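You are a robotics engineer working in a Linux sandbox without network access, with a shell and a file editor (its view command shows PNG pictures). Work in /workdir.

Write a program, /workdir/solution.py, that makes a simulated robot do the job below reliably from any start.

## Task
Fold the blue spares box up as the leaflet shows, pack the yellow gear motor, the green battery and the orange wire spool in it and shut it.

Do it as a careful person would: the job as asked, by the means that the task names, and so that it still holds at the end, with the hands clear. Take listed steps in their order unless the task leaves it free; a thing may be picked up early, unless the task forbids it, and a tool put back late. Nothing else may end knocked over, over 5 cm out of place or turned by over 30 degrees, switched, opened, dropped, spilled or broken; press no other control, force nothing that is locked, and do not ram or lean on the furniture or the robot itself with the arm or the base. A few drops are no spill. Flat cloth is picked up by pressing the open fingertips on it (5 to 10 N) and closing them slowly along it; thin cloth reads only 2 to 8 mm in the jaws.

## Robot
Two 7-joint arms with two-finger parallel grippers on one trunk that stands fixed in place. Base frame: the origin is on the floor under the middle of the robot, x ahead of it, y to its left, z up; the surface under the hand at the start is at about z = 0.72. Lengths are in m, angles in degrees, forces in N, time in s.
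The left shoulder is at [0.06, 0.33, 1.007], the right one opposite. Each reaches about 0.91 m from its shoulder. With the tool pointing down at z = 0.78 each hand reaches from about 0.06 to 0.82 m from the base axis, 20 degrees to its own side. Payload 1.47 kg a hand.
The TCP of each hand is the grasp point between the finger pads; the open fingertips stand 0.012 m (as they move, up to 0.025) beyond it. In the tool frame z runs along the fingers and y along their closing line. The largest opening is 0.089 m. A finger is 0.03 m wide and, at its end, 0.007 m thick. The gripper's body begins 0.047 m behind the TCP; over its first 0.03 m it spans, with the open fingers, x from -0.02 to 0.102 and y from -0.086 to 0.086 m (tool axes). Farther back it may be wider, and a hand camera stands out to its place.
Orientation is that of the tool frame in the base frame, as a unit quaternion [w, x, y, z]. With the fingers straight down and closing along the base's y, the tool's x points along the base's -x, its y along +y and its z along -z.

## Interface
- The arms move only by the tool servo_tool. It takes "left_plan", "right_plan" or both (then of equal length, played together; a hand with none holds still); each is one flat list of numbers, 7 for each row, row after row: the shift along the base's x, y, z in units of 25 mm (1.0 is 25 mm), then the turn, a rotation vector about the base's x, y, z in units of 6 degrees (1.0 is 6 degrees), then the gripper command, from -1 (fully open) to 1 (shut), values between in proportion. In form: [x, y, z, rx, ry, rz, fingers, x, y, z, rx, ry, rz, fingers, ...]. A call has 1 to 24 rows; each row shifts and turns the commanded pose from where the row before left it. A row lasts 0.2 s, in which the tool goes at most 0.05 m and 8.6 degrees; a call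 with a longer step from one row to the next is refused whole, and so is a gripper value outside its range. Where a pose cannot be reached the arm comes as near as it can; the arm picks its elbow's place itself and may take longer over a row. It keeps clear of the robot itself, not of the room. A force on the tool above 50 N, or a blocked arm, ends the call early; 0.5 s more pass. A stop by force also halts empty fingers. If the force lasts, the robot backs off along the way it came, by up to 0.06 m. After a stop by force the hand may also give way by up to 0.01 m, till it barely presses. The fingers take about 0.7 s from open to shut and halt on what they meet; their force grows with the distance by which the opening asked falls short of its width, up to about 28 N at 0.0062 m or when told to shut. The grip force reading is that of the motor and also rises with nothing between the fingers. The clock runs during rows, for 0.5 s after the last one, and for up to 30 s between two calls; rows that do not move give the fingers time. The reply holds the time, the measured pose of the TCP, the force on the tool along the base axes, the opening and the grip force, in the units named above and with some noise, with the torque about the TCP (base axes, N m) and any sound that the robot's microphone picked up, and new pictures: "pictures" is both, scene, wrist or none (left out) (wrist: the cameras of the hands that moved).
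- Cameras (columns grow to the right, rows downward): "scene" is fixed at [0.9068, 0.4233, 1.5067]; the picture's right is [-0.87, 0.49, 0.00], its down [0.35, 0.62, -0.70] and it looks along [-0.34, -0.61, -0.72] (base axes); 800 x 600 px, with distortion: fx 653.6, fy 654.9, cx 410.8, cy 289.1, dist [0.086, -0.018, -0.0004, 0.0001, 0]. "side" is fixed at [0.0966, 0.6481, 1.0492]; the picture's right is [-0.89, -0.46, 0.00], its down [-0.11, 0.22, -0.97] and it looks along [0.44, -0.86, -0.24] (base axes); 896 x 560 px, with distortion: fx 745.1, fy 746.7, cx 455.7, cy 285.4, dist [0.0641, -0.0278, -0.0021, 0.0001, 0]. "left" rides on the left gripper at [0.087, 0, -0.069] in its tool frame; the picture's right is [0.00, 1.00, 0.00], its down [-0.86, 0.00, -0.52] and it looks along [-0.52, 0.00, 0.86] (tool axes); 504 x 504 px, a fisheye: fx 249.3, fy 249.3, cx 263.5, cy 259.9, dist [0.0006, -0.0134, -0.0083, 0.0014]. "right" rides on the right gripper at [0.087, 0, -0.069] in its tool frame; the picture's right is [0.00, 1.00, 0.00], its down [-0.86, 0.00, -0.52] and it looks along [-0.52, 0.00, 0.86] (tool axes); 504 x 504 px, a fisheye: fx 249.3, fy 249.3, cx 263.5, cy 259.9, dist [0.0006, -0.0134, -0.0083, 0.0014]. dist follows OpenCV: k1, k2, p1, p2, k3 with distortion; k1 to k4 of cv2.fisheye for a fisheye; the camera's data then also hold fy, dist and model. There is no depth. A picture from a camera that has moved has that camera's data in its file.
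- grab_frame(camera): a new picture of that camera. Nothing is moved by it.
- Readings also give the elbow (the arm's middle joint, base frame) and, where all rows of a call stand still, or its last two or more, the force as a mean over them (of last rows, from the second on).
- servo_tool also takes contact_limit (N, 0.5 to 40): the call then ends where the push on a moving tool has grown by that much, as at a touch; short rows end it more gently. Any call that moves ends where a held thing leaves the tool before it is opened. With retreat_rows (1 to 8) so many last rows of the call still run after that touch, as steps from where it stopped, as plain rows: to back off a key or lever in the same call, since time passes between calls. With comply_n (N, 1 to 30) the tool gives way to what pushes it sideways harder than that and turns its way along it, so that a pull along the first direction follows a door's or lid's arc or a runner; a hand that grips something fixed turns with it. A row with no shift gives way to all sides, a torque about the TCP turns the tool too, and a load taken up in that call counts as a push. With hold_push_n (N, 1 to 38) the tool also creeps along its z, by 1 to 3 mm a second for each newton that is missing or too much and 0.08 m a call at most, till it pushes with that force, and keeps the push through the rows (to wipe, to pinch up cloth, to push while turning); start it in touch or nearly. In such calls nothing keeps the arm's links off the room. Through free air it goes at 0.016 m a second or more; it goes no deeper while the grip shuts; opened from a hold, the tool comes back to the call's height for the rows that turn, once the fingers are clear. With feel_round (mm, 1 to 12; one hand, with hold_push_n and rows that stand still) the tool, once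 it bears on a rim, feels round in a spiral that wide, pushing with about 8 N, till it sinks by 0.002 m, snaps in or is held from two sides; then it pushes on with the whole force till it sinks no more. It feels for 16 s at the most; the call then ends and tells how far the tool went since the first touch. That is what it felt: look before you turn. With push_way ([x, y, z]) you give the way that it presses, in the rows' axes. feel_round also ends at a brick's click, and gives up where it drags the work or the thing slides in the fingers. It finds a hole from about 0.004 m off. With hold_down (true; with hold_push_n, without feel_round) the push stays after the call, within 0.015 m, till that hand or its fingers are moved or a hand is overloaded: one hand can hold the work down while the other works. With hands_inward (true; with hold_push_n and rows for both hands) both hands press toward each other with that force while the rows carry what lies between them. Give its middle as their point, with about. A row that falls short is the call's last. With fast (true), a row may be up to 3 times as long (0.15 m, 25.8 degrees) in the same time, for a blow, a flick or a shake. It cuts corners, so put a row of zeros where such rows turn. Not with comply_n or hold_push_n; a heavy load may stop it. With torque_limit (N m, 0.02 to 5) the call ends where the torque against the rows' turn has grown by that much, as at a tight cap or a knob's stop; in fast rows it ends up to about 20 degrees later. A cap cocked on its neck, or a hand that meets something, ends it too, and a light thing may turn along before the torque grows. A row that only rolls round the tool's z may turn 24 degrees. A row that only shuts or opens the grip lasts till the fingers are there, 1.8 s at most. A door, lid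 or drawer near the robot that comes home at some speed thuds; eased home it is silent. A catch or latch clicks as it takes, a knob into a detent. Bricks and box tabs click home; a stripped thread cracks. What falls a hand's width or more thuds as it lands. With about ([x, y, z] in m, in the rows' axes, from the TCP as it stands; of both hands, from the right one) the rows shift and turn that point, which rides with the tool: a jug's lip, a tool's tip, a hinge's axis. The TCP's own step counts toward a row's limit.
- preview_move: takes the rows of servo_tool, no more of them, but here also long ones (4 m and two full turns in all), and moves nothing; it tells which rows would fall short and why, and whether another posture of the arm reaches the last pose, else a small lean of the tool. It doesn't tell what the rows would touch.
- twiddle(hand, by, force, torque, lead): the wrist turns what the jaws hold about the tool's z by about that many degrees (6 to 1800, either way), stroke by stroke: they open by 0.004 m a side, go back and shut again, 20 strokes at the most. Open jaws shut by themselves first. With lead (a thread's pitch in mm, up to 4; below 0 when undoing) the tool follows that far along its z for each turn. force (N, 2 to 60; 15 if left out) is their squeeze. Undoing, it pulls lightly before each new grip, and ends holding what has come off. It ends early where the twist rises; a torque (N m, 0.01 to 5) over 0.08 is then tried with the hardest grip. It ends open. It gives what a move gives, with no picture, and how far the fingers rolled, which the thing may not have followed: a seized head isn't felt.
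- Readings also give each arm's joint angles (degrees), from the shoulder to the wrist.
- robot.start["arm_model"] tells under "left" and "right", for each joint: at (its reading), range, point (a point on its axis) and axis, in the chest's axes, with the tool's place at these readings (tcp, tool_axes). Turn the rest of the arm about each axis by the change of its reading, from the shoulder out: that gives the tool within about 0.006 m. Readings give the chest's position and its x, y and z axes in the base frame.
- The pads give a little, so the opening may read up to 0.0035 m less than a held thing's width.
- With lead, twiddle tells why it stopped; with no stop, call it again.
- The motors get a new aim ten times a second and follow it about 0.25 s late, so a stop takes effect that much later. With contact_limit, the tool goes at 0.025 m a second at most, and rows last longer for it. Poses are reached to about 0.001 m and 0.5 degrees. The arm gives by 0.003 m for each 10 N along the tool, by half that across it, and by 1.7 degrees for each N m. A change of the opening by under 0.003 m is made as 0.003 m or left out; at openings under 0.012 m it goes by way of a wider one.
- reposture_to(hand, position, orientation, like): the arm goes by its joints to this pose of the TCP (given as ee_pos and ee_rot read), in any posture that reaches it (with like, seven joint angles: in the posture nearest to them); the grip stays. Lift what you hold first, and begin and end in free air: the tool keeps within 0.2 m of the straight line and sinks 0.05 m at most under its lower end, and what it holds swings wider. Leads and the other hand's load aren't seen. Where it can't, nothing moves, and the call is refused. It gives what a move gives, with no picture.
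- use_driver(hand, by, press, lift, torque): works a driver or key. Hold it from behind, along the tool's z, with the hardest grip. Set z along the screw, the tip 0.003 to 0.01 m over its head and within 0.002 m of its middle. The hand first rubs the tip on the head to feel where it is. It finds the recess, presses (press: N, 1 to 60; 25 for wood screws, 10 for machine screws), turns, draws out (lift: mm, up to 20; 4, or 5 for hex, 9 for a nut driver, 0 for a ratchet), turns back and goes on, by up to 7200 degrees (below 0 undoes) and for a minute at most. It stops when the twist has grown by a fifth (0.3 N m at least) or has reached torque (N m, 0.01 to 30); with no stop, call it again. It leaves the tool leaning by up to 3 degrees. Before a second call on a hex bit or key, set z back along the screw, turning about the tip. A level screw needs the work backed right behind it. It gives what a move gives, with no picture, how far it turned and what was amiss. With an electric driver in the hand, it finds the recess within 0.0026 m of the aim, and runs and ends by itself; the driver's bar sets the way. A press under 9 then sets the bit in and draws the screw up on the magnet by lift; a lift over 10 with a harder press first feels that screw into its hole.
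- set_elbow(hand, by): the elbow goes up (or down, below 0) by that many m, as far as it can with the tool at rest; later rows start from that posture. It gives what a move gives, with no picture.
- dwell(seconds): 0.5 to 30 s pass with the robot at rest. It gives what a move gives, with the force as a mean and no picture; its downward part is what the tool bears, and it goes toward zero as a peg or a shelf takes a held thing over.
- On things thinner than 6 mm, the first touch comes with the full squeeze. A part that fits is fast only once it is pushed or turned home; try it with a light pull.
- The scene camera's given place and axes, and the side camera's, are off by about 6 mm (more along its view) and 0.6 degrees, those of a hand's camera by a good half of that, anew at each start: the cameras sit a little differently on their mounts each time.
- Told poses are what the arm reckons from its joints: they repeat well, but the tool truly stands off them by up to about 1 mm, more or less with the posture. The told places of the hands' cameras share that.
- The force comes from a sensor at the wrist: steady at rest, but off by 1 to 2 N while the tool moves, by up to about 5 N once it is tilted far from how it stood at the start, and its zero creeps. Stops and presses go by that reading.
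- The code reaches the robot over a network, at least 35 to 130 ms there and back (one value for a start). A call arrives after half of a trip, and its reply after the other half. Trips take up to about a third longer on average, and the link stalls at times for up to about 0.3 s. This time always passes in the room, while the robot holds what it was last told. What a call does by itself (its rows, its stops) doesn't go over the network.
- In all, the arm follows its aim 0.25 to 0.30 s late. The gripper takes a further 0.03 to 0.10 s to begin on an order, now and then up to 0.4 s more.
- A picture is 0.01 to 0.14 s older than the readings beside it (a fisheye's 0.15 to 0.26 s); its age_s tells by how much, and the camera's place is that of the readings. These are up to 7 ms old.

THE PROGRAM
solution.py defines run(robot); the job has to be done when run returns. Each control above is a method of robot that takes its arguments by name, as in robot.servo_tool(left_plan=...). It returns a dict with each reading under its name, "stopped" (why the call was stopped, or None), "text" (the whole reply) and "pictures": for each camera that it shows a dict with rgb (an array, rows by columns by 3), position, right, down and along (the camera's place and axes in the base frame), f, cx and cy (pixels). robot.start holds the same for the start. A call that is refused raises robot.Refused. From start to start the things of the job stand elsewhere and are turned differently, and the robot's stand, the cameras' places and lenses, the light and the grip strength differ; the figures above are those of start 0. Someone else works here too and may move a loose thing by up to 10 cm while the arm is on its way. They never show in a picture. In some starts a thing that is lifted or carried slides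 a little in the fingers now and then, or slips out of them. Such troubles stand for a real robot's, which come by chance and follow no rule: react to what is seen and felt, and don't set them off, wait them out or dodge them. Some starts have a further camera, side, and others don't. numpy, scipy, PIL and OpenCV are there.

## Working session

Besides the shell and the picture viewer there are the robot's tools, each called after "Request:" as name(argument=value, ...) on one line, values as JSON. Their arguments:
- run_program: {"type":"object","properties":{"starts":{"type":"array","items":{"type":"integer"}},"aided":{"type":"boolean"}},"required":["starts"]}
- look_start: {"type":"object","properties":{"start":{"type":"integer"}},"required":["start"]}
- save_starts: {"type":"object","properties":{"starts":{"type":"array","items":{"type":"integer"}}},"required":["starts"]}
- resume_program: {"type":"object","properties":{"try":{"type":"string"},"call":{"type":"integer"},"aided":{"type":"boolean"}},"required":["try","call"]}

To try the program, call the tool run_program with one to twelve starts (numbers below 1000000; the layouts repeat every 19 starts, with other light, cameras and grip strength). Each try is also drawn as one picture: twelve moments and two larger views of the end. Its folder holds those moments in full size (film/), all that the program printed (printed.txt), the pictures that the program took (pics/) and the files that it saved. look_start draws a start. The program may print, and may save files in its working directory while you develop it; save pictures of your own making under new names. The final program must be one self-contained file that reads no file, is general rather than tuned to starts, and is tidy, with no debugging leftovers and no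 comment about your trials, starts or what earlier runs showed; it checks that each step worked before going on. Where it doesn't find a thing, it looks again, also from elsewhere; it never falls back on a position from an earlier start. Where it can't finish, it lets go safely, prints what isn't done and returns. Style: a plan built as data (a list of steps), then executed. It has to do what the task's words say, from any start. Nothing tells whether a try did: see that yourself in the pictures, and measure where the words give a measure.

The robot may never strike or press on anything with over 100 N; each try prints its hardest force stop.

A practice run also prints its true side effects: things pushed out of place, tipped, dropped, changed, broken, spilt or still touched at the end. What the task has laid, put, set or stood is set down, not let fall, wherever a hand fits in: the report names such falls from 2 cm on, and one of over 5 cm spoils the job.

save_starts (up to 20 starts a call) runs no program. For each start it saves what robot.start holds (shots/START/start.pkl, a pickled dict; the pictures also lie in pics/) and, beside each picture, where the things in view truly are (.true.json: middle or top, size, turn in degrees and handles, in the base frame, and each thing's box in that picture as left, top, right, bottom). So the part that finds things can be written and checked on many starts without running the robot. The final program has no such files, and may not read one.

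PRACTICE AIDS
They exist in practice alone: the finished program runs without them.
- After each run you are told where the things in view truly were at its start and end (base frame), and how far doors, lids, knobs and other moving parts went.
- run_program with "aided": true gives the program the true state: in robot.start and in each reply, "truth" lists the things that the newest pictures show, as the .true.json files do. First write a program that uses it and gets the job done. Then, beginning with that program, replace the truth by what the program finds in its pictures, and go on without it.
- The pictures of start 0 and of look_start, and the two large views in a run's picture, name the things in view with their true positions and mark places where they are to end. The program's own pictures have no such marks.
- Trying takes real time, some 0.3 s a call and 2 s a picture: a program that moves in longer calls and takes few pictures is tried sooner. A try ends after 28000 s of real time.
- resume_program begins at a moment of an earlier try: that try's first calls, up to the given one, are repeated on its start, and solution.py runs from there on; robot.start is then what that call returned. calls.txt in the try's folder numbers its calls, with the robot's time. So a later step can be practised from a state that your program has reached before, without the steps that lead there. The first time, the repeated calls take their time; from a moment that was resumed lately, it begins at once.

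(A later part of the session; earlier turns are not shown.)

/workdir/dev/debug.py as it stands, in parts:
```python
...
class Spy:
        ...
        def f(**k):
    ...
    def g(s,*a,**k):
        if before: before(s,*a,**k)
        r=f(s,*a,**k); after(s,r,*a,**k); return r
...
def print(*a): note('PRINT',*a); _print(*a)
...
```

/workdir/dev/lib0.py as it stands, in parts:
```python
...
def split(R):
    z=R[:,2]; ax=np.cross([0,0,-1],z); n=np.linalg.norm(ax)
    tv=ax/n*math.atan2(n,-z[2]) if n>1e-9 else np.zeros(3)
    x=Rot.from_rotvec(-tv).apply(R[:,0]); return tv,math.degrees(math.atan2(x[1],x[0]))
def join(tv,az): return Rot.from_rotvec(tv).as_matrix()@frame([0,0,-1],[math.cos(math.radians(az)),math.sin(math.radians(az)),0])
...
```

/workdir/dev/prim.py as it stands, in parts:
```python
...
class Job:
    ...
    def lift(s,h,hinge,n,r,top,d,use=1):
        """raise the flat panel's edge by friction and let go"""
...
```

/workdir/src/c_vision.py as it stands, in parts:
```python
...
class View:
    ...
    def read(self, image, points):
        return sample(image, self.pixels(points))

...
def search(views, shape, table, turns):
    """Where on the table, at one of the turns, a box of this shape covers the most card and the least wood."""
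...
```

View /workdir/tmp.png

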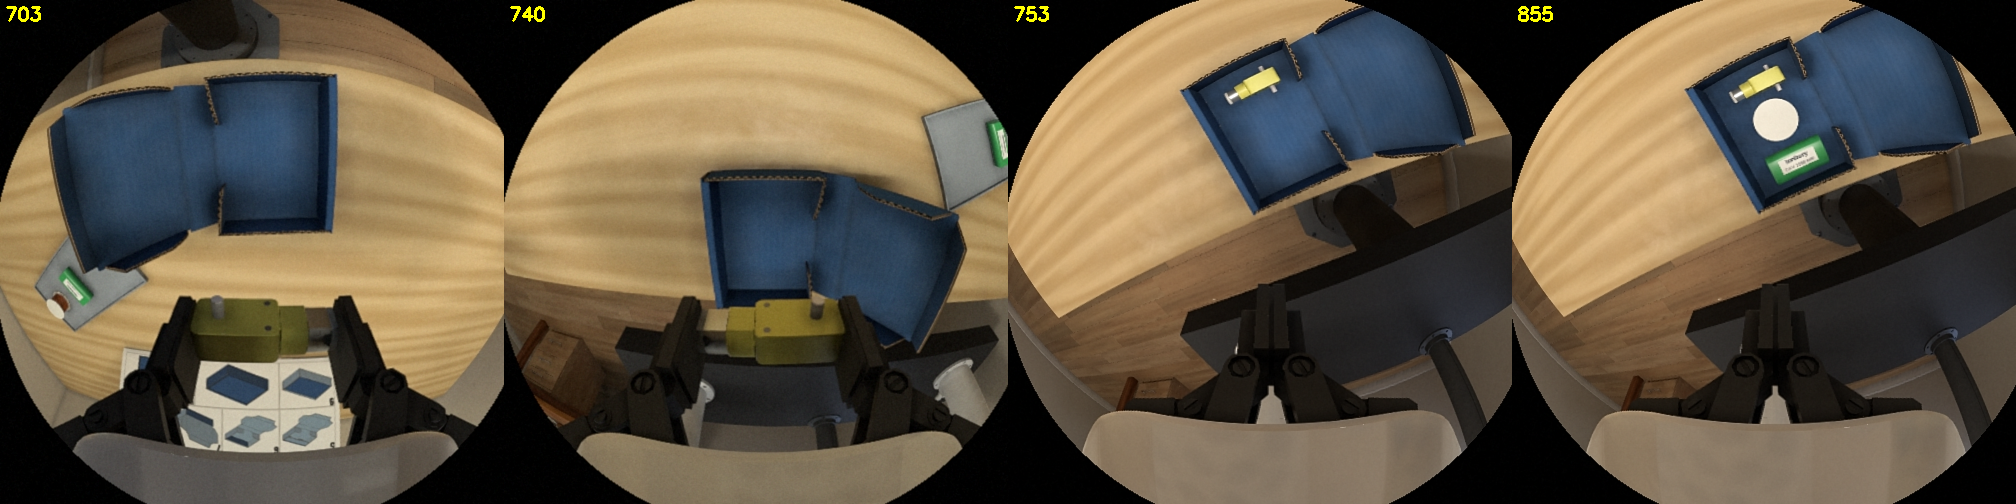

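```bash
cd /workdir
cat > dev/t20.py <<'E'
import re,glob,sys,numpy as np
np.set_printoptions(suppress=True,precision=1,linewidth=200)
def trace(run):
    T=[]
    for l in open(run+'/trace.txt'):
        m=re.match(r'(\d+) (\S+) (\w) (\d+) c-\[(.*?)\] c\+\[(.*?)\] F\[(.*?)\] g(\S+) ?(\w*)',l)
        T.append(dict(n=int(m[1]),h=m[3],rows=int(m[4]),a=np.array(m[5].split(),float),b=np.array(m[6].split(),float),F=np.array(m[7].split(),float),stop=m[9]))
    return T
if __name__=='__main__':
  for run in sorted(glob.glob('runs/'+sys.argv[1]+'*')):
    L=open(run+'/log.txt').read().split('\n'); T=trace(run); step=None
    for i,l in enumerate(L):
        if ' STEP ' in l: step=l.split('STEP ')[1]
        if ' crew ' in l: c=int(l.split()[0]); crew=l
        if ' look ' in l and step and re.match('fold the (left|right) '+sys.argv[2],step) and 'c' in dir() and c:
            n=int(l.split()[0]); W=[t for t in T if c<t['n']<n and t['h']==crew.split()[3][0] and abs(t['a'][0])<60]
            key=step.split()[2][0].upper()+sys.argv[2][0].upper(); m=re.search(key+r' (\S+)',l); c=0
            touch=[t for t in W if t['F'][0]>8 and t['a'][2]<4]
            if not W: continue
            e=min(W,key=lambda t:np.arctan2(-t['a'][2],t['a'][0]) if t['a'][2]<45 else 9)
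            print(run[5:],key,m and m[1],'touch',touch and touch[0]['a'][0],'end',e['a'][::2],'ang %.1f'%(np.degrees(np.arctan2(e['a'][2]-1.5,e['a'][0]))+2.9),'F',e['F'],re.search(r'err\[.*?\]',l) and re.search(r'err\[.*?\]',l)[0])
E
python3 dev/t20.py 055 side; python3 dev/t20.py 055 wing
```

```text
055_start1 LS 7/8 touch 39.4 end [-25.7  17.6] ang 150.8 F [-0.3 -0.1  0.1] err[-0.6 -2.2  0.2 -0.2]
055_start1 LS 86/86 touch 38.1 end [-24.6  19.1] ang 147.3 F [ 7.9  1.9 11.8] err[-0.5 -1.6  0.2 -0.1]
055_start1 RS 94/94? touch 42.4 end [-23.6  17.9] ang 148.1 F [ 2.6  2.9 16.5] err[ 0.2 -1.9  0.2 -0.2]
055_start10 RS 93/94? touch 42.6 end [-23.   17.9] ang 147.4 F [ 4.3  5.9 15.4] err[ 0.2 -2.5  0.2 -0. ]
055_start10 LS 86/87 touch 39.9 end [-24.5  18.7] ang 147.8 F [ 9.5  2.5 12.1] err[ 0.7 -2.3  0.2  0.2]
055_start13 RS 84/87 touch 39.9 end [-34.1  25.3] ang 148.0 F [-3.1 -4.6 14.1] err[-0.1 -2.5 -0.1 -0.1]
055_start13 LS 90/90 touch 41.2 end [-22.7  17.7] ang 147.4 F [11.5 -5.2 13.5] err[ 0.7 -2.5 -0.1 -0. ]
055_start14 LS 89/90 touch 41.0 end [-23.2  17.9] ang 147.6 F [12.  -2.2 14.3] err[ 1.  -2.2  0.2  0.3]
055_start14 RS 85/87 touch 40.1 end [-22.9  17.8] ang 147.5 F [ 5.2 -4.4 11.9] err[ 1.  -2.3  0.2  0.1]
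055_start15 RS 91/91 touch 41.1 end [-24.3  17.5] ang 149.5 F [ 8.7  7.1 12.4] err[-0.  -2.7  1.1  0.4]
055_start15 LS 85/87 touch 39.6 end [-23.3  18.6] ang 146.6 F [ 9.7  7.  11.8] err[ 0.2 -2.8  1.1  0.2]
055_start16 RS 42/44? touch 42.9 end [ 7.3 40.8] ang 82.4 F [ 2.3 -0.   0.5] err[-0.2 -2.3  0.2 -0.2]
055_start16 RS 93/94? touch [] end [-23.8  18.1] ang 148.0 F [ 4.   4.7 16. ] err[-0.5 -2.4  0.2  0.1]
055_start16 LS 88/87 touch 39.6 end [-23.7  18.1] ang 147.9 F [11.7 -1.9 10.4] err[-0.6 -1.8  0.2  0.3]
055_start17 LS 66/44 touch 40.2 end [ 0.8 38.8] ang 91.7 F [ 2.7 -0.8 -1.3] err[-2.  -2.3  0.5  0. ]
055_start17 LS 87/87 touch [] end [-24.6  18.7] ang 147.9 F [ 6.1  3.9 10.5] err[-1.7 -2.1  0.5 -0. ]
055_start17 RS 90/90 touch 42.1 end [-23.2  18.1] ang 147.3 F [10.2  2.3 13.5] err[-2.  -2.1  0.5 -0.1]
055_start3 LS 23/23 touch 41.7 end [-25.5  17.8] ang 150.3 F [ 0.3  0.1 -0.4] err[ 0.3 -2.9  0.1  0.3]
055_start3 LS 82/82 touch 39.5 end [-19.7  18.3] ang 142.4 F [30.7 -1.2 35.9] err[ 0.4 -2.9  0.1  0.2]
055_start4 RS 91/93? touch 41.9 end [-23.2  17.8] ang 147.8 F [ 4.2  7.2 15.1] err[-0.5 -2.8  0.1 -0.5]
055_start4 LS 86/86 touch 39.4 end [-25.   19.7] ang 146.8 F [ 8.4 -3.2 11. ] err[ 0.1 -2.7  0.1  0.2]
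055_start6 RS 5/7 touch 40.5 end [19.8 21.6] ang 48.3 F [-0.4  0.  -0.2] err[ 0.6 -1.6  0.1  0.2]
055_start6 RS 87/88 touch 40.1 end [-24.5  19. ] ang 147.4 F [ 6.8 -6.5 11.7] err[ 0.6 -1.7  0.1  0.3]
055_start6 LS 89/88 touch 41.3 end [-23.   18.4] ang 146.6 F [11.3 -2.6 12.3] err[ 0.3 -1.9  0.1  0.3]
055_start7 RS 89/90? touch 40.7 end [-24.6  18.7] ang 147.9 F [ 3.4  3.4 12.8] err[ 0.8 -2.5  0.  -0.2]
055_start7 LS 18/20 touch 40.9 end [-26.3  18.2] ang 150.5 F [-0.1  0.1 -0.1] err[ 0.3 -2.4  0.  -0.2]
055_start7 LS 86/87 touch 38.4 end [-23.9  18.4] ang 147.6 F [10.   3.6 11.3] err[ 1.  -2.2  0.   0. ]
055_start9 LS 91/92? touch 41.1 end [-23.3  18.2] ang 147.3 F [ 2.  -1.4 16.3] err[ 0.4 -1.5  0.2 -0.1]
055_start9 RS 87/88 touch 40.2 end [-23.3  18.6] ang 146.6 F [ 2.5  2.4 14.5] err[ 0.1 -2.4  0.2 -0.1]
055_start13 RW 94/94 touch 34.6 end [-21.   12.5] ang 155.3 F [2.6 0.1 2.4] err[-0.9 -3.5 -0.1 -0.2]
055_start13 LW 93/92 touch 32.4 end [-21.7  13.1] ang 154.8 F [2.  1.1 2.5] err[-0.7 -2.8 -0.1  0.1]
055_start14 RW 94/94 touch 32.9 end [-22.   12.5] ang 156.3 F [1.3 0.  2.9] err[ 1.1 -2.2  0.2  0.2]
055_start14 LW 94/94? touch 33.5 end [-20.8  12.4] ang 155.2 F [1.8 0.1 2.9] err[ 0.2 -0.8  0.2  0.1]
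055_start16 RW 92/93 touch 32.8 end [-20.9  12.4] ang 155.4 F [ 2.6 -0.9  2.4] err[-1.2 -2.1  0.2 -0.3]
055_start16 LW 92/92? touch 32.3 end [-20.7  12.5] ang 154.9 F [ 1.3 -0.4  3.5] err[-1.3 -1.3  0.2 -0.6]
055_start6 RW 6/7? touch 32.8 end [18.9 14.2] ang 36.8 F [-0.1  0.1  0.2] err[ 0.7 -2.6  0.1  0. ]
055_start6 RW 95/94 touch 32.1 end [-21.5  11.7] ang 157.5 F [1.4 0.4 3.3] err[ 0.6 -2.1  0.1  0.1]
055_start6 LW 92/92 touch 32.9 end [-21.3  13. ] ang 154.5 F [ 2.7 -0.9  2.4] err[ 0.7 -2.3  0.1  0.1]
055_start7 RW None touch [] end [ 0.1 18.5] ang 92.6 F [-0.2 -0.2  0.5] err[ 1.5 -2.   0.   0.1]
055_start7 RW 92/93? touch 31.7 end [-20.5  11.9] ang 156.0 F [1.1 0.8 3.6] err[ 1.6 -1.7  0.   0.2]
055_start7 LW 93/92 touch 33.2 end [-22.7  13.3] ang 155.4 F [ 1.3 -0.2  3.1] err[ 1.2 -2.4  0.   0.4]
055_start9 RW 92/92 touch 33.4 end [-20.5  12.7] ang 154.3 F [1.2 1.2 3.5] err[-0.7 -3.   0.2 -0. ]
055_start9 LW 92/94? touch 32.0 end [-22.   12.2] ang 157.0 F [ 1.2 -1.2  3.1] err[-0.3  1.3  0.2 -0.1]
```

```bash
cd /workdir && cat > dev/t21.py <<'E'
exec(open('dev/t20.py').read().split("if __name__")[0])
R=[]
for run in sorted(glob.glob('runs/055*')):
    L=open(run+'/log.txt').read().split('\n'); T=trace(run); step=None; c=0
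    for i,l in enumerate(L):
        if ' STEP ' in l: step=l.split('STEP ')[1]
        if ' crew ' in l: c=int(l.split()[0]); crew=l
        if ' look ' in l and step and re.match('fold the (left|right) side',step) and c:
            n=int(l.split()[0]); W=[t for t in T if c<t['n']<n and t['h']==crew.split()[3][0] and -60<t['a'][0]<-10]
            key=step.split()[2][0].upper(); m=re.search(key+r'S \d+/(\d+)\S* .FE -?\d+/(-?\d+)',l); c=0
            if m and int(m[1])>80: R.append((int(m[1]),m[2],run[9:],crew.split()[3][0],' '.join('%.0f:%.0f(%.0f,%.0f)'%(np.degrees(np.arctan2(t['a'][2]-1.5,t['a'][0]))+2.9,t['F']@(.55,0,.83),*t['F'][::2]) for t in W)))
for r in sorted(R): print(*r)
E
python3 dev/t21.py
```

```text
82 -10 start3 l 135:26(27,13) 136:31(30,18) 136:38(30,26) 139:42(30,31) 142:47(31,36) 141:5(2,5)
86 -13 start1 l 144:12(7,10) 147:14(8,12)
86 -13 start4 r 143:11(7,9) 147:14(8,11)
87 -13 start13 r 141:9(-4,13) 146:10(-3,14) 148:10(-3,14)
87 -13 start14 r 139:9(5,8) 144:12(5,11) 146:13(6,12) 147:13(5,12)
87 -13 start15 r 142:11(7,8) 147:15(10,12)
87 -13 start17 r 142:9(5,7) 146:12(6,11) 148:12(6,10)
87 -15 start10 l 143:12(7,10) 148:15(10,12)
87 -16 start16 r 144:12(10,8) 148:15(12,10)
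87 -16 start7 l 143:12(9,9) 148:15(10,11)
88 -17 start6 r 140:9(5,8) 145:13(7,11) 147:13(7,12)
88 -17 start9 l 138:8(4,7) 142:10(3,10) 145:13(3,14) 147:13(2,14)
88 -20 start6 l 143:13(8,10) 147:16(11,12)
90 -24 start7 l 138:8(4,7) 143:11(4,10) 146:13(4,12) 148:12(3,13)
90 -26 start17 l 142:13(8,10) 147:17(10,14)
90 -27 start14 l 144:12(7,10) 148:18(12,14)
90 -28 start13 l 143:12(8,10) 147:18(12,14)
91 -30 start15 l 142:13(9,10) 146:15(10,12) 150:15(9,12)
92 -35 start9 l 137:8(4,7) 141:10(2,11) 144:13(3,14) 147:15(2,16)
93 -35 start4 l 138:9(5,8) 143:12(5,12) 146:15(5,14) 148:15(4,15)
94 -38 start10 l 136:8(6,6) 141:12(5,10) 145:14(5,14) 147:15(4,15)
94 -38 start16 l 137:9(5,7) 141:12(4,12) 145:15(5,15) 148:15(4,16)
94 -39 start1 l 137:9(6,8) 142:12(4,12) 145:14(4,15) 148:15(3,16)
```

```bash
cd /workdir && ls src dev && cat src/f_job.py
```

```text
dev:
cam.py
clear.py
crop.py
debug.py
e1.py
e10.py
e11.py
e12.py
e13.py
e14.py
e15.py
e16.py
e17.py
e18.py
e19.py
e2.py
e20.py
e21.py
e22.py
e23.py
e24.py
e3.py
e4.py
e5.py
e6.py
e7.py
e8.py
e9.py
ed.py
f1.py
lay.py
lib0.py
prim.py
prim2.py
show.py
t1.py
t10.py
t11.py
t12.py
t13.py
t14.py
t15.py
t16.py
t17.py
t18.py
t19.py
t2.py
t20.py
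t21.py
t3.py
t4.py
t5.py
t6.py
t7.py
t8.py
t9.py
v_near.py
vlib.py

src:
a_geometry.py
b_blank.py
c_vision.py
d_arms.py
e_choosing.py
f_job.py
g_folding.py
h_packing.py
i_plan.py


# ---------------------------------------------------------------- the job

class Job:
    """What is known about the box, and the looks and moves that all steps share."""

    def __init__(self, robot):
        self.rig = Rig(robot)
        self.hands = self.rig.hands
        self.cameras = {name: Camera() for name in ('scene', 'left', 'right')}
        self.place, self.shape, self.room = shift(450, 50, 720), {}, None
        self.hover = hover_height(self.shape)
        self.packed = []

    def view(self, name):
        return View(self.cameras[name], self.rig.robot.grab_frame(camera=name)['pictures'][name])

    def middle(self):
        points = carry(self.place, folded(self.shape, RIM))
        return np.r_[(points.min(0) + points.max(0))[:2] / 2, self.place[2, 3]]

    def withdraw(self, hand):
        """Let go and rise clear of the box."""
        hand.use()
        if hand.relief:
            gap, poses, hand.relief = *hand.relief, None
            if gap:
                hand.move(rest=3, gap=gap)
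            hand.move(*poses, step=10)
        rise = self.place[2, 3] + self.hover - hand.measured()[2, 3]
        if rise > 5:
            hand.nudge(z=rise, step=30, rest=1)
        hand.aim = hand.measured()

    def park(self, hand, away=330):
        """Wait beside the box, looking at it. A wall may be close on the right."""
        self.withdraw(hand)
        x, y, table = self.middle()
        sign = np.sign(SHOULDER[hand.side][1])
        pose = tool((np.clip(x - 20, 330, 420), np.clip(y + sign * away, -310, 580), table + 250), 0, 22, sign * 90)
        if norm(hand.aim[:3, 3] - pose[:3, 3]) > 30:
            hand.fly(pose)

    def look_down(self, hand, spot, camera):
        """A picture from above a point of the table, with the hand's camera turned by so much from straight ahead."""
        shoulder = SHOULDER[hand.side]
        pose = tool(spot + max(215, self.hover) * Z, bearing(*(spot - shoulder)[:2]) + camera, corner=87)
        out = (pose[:3, 3] - shoulder) * (1, 1, 0)
        hand.use()
        hand.fly(shift(*-unit(out) * max(0, norm(out) - 590)) @ pose)
        hand.move(rest=1)
        return self.view(hand.side)

    def survey(self):
        """Find the flat blank, feel the table's height, set the cameras right by the blank and map the table."""
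        for hand in self.hands.values():
            hand.move(rest=1, gap=0)
            self.park(hand)
        self.place = search([self.view(name) for name in self.cameras], {}, self.place[2, 3], range(0, 360, 5))
        for hand in self.hands.values():
            self.park(hand)
        views, middle = [self.view(name) for name in self.cameras], self.middle()
        for side, hand in self.hands.items():
            views += [self.look_down(hand, middle + y * Y, camera) for y, camera in ((0, -90), (-150, 0), (150, 0), (0, 90))]
            if side == nearest_side(middle):
                hand.move(tool(middle + 30 * Z, bearing(*hand.aim[:2, 0])), rest=2)
                if not hand.nudge(z=-55, step=3, contact_limit=4):
                    raise Setback('no table was felt under the blank')
                table = hand.point()[2] - CARD
            self.park(hand)
        self.place = search(views, {}, table, range(0, 360, 3))
        self.place = fit(views, self.place, {}, cameras=list(self.cameras.values()), reaches=(12, 8, 5, 3, 2, 2))[0]
        if not all(self.matches([view], self.place, {}, 0) for view in views) or not self.matches(views, self.place, {}, 1000):
            self.cameras = {name: Camera() for name in self.cameras}
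            raise Setback('the pictures do not agree on where the blank lies')
        self.room = Room(views, self.place)

    def matches(self, views, place, shape, least):
        borne_out, gainsaid = agreement(views, place, shape)
        return borne_out >= least and gainsaid <= 0.3 * borne_out + 15

    def guess_shape(self, views, place, step):
        """After a step its creases may stand at any angle; those that it aimed at are the likeliest."""
        aimed = step.result(self.shape)

        def likelihood(shape):
            surprise = sum(abs(shape[name] - angle) for name, angle in aimed.items())
            return sum(view.overlap(place, shape) for view in views) - 25 * surprise ** 0.5

        names = [name for name, (_, slack) in step.folds.items() if slack]
        scans = [np.linspace(-24 * ('ear' in name), 108, (45, 28, 10)[len(names) - 1]) for name in names]
        guesses = [{**aimed, **dict(zip(names, angles))} for angles in itertools.product(*scans)]
        return max(aimed, {**dict.fromkeys(aimed, 0), **self.shape}, *guesses, key=likelihood)

    def look(self, step=None):
        """From the sides: where the box is and, after a step, how its creases stand."""
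        for away in (330, 420, 270):
            for hand in self.hands.values():
                self.park(hand, away)
            self.rig.wait(0.5)
            views = [self.view(name) for name in self.cameras]
            for lost in (False, True):
                shape = step.result(self.shape) if step else self.shape
                place = search(views, shape, self.place[2, 3], range(0, 360, 4)) if lost else self.place
                place = fit(views, place, shape, reaches=(10, 6, 4))[0]
                shape = self.guess_shape(views, place, step) if step else shape
                place, shape = fit(views, place, shape, list(shape), reaches=(5, 3, 2, 2))
                if self.matches(views, place, shape, 120):
                    moved = [*(step.folds if step else ()), 'back wall', 'lid']
                    self.place = place
                    self.shape = {name: shape[name] if name in moved else self.shape[name] for name in shape}
                    self.hover = hover_height(self.shape)
                    return
        raise Setback('the box is not to be made out')

    def sight(self, hand):
        """See with a hand's own camera that nobody has moved the box."""
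        views = [self.view(hand.side)]
        if not self.matches(views, *fit(views, self.place, self.shape, list(self.shape), reaches=(8, 5, 3, 2)), 0):
            raise Setback('the box is not where it was')

    def approach(self, hand, frame, flipped, pose, gap=0):
        """Fly to above a pose in a frame on the box."""
        hand.use(self.place @ frame, flipped)
        hand.fly(above(pose, self.shape))
        hand.move(rest=2, gap=gap)
        hand.tare()
        if not self.hands[OTHER[hand.side]].relief:
            self.sight(hand)

    def descend(self, hand, pose):
        """Down to a pose that should be free, slowly from the height of the walls on."""
        hand.move(shift(z=max(0, WALL + 12 - pose[2, 3])) @ pose, step=25)
        if hand.move(pose, step=5, contact_limit=6):
            raise Setback('something is in the way')

    def hold_down(self, hand, stand, newtons):
        """Press the box on the table, giving way to the sideways force that builds up."""
        self.descend(hand, shift(z=7) @ stand)
        if not hand.move(shift(z=-7) @ stand, step=2, contact_limit=3):
            raise Setback('the box was not felt under the holding hand')
        hand.relief = 0, [shift(z=newtons / 2.6 + 3) @ hand.aim]
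        for share in (0.4, 0.75, 1, 1):
            hand.nudge(*hand.force()[:2] / 1.6 * (share > 0.4), rest=3, hold_push_n=share * newtons, hold_down=True, push_way=[0, 0, -1])
        hand.held_at = hand.measured()

    def follow(self, hand, holder):
        """Shift a hand's frame by as much as the box has slid under the holding hand."""
        hand.frame = shift(*(holder.measured() - holder.held_at)[:2, 3]) @ hand.frame
        holder.held_at = holder.measured()

    def pinch(self, hand, pose, gap):
        """Shut the fingers on a wall."""
        self.descend(hand, pose)
        hand.relief = gap, []
        hand.move(rest=5, gap=0)
        if hand.opening() > 8:
            raise Setback('the fingers did not shut on the wall')

    def slide(self, steps):
        """Take the box by a standing side and slide it to where the steps go best."""
        frames = [frame for name, frame in SIDES.items() if self.shape.get(name, 0) > 72]
        grip = shift(z=15 * bool(self.packed)) @ SIDE_GRIP
        plan = plan_slide(steps, self.shape, self.room, self.place, [frame @ grip for frame in frames])
        if plan:
            index, side, flipped, path = plan
            hand = self.hands[side]
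            self.park(self.hands[OTHER[side]], 900)
            self.approach(hand, frames[index], flipped, grip, 34)
            self.pinch(hand, grip, 34)
            poses = [inv(hand.frame) @ place @ frames[index] @ grip for place in path]
            hand.move(*[shift(z=1.5) @ pose for pose in [grip] + poses], poses[-1], step=22, rest=1)
            self.place = path[-1]
            self.withdraw(hand)
            self.look()

    def attempt(self, step, later, failed):
        """One go at a step, in the best way that has not failed yet. `failed` takes note of the way."""
        def best():
            options = [(min(merit[0], 1.5) - 0.5 * failed.count(key), key, stand[0], flipped[0])
                       for key, merit, stand, flipped in choices(step, self.shape, self.room, self.place[None])]
            return max(options, key=lambda option: option[0])

        if best()[0] < 0.45:
            self.slide([step] + later)
        _, key, stand, helper_flipped = best()
        failed.append(key)
        index, side, flipped = key
        frame, worker, helper = step.frames[index], self.hands[side], self.hands[OTHER[side]]
        self.hover = max(self.hover, hover_height(step.result(self.shape)))
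        try:
            if step.hold:
                self.approach(helper, frame, False, stand)
                self.hold_down(helper, stand, step.hold[2])
            step.work(self, Crew(step, frame, worker, flipped, helper, helper_flipped))
        finally:
            for hand in (worker, helper):
                self.withdraw(hand)


@dataclass
class Crew:
    """Which hand does what in a step, and in which frame on the box."""
    step: Step
    frame: np.ndarray
    worker: Hand
    flipped: bool
    helper: Hand
    helper_flipped: bool
```

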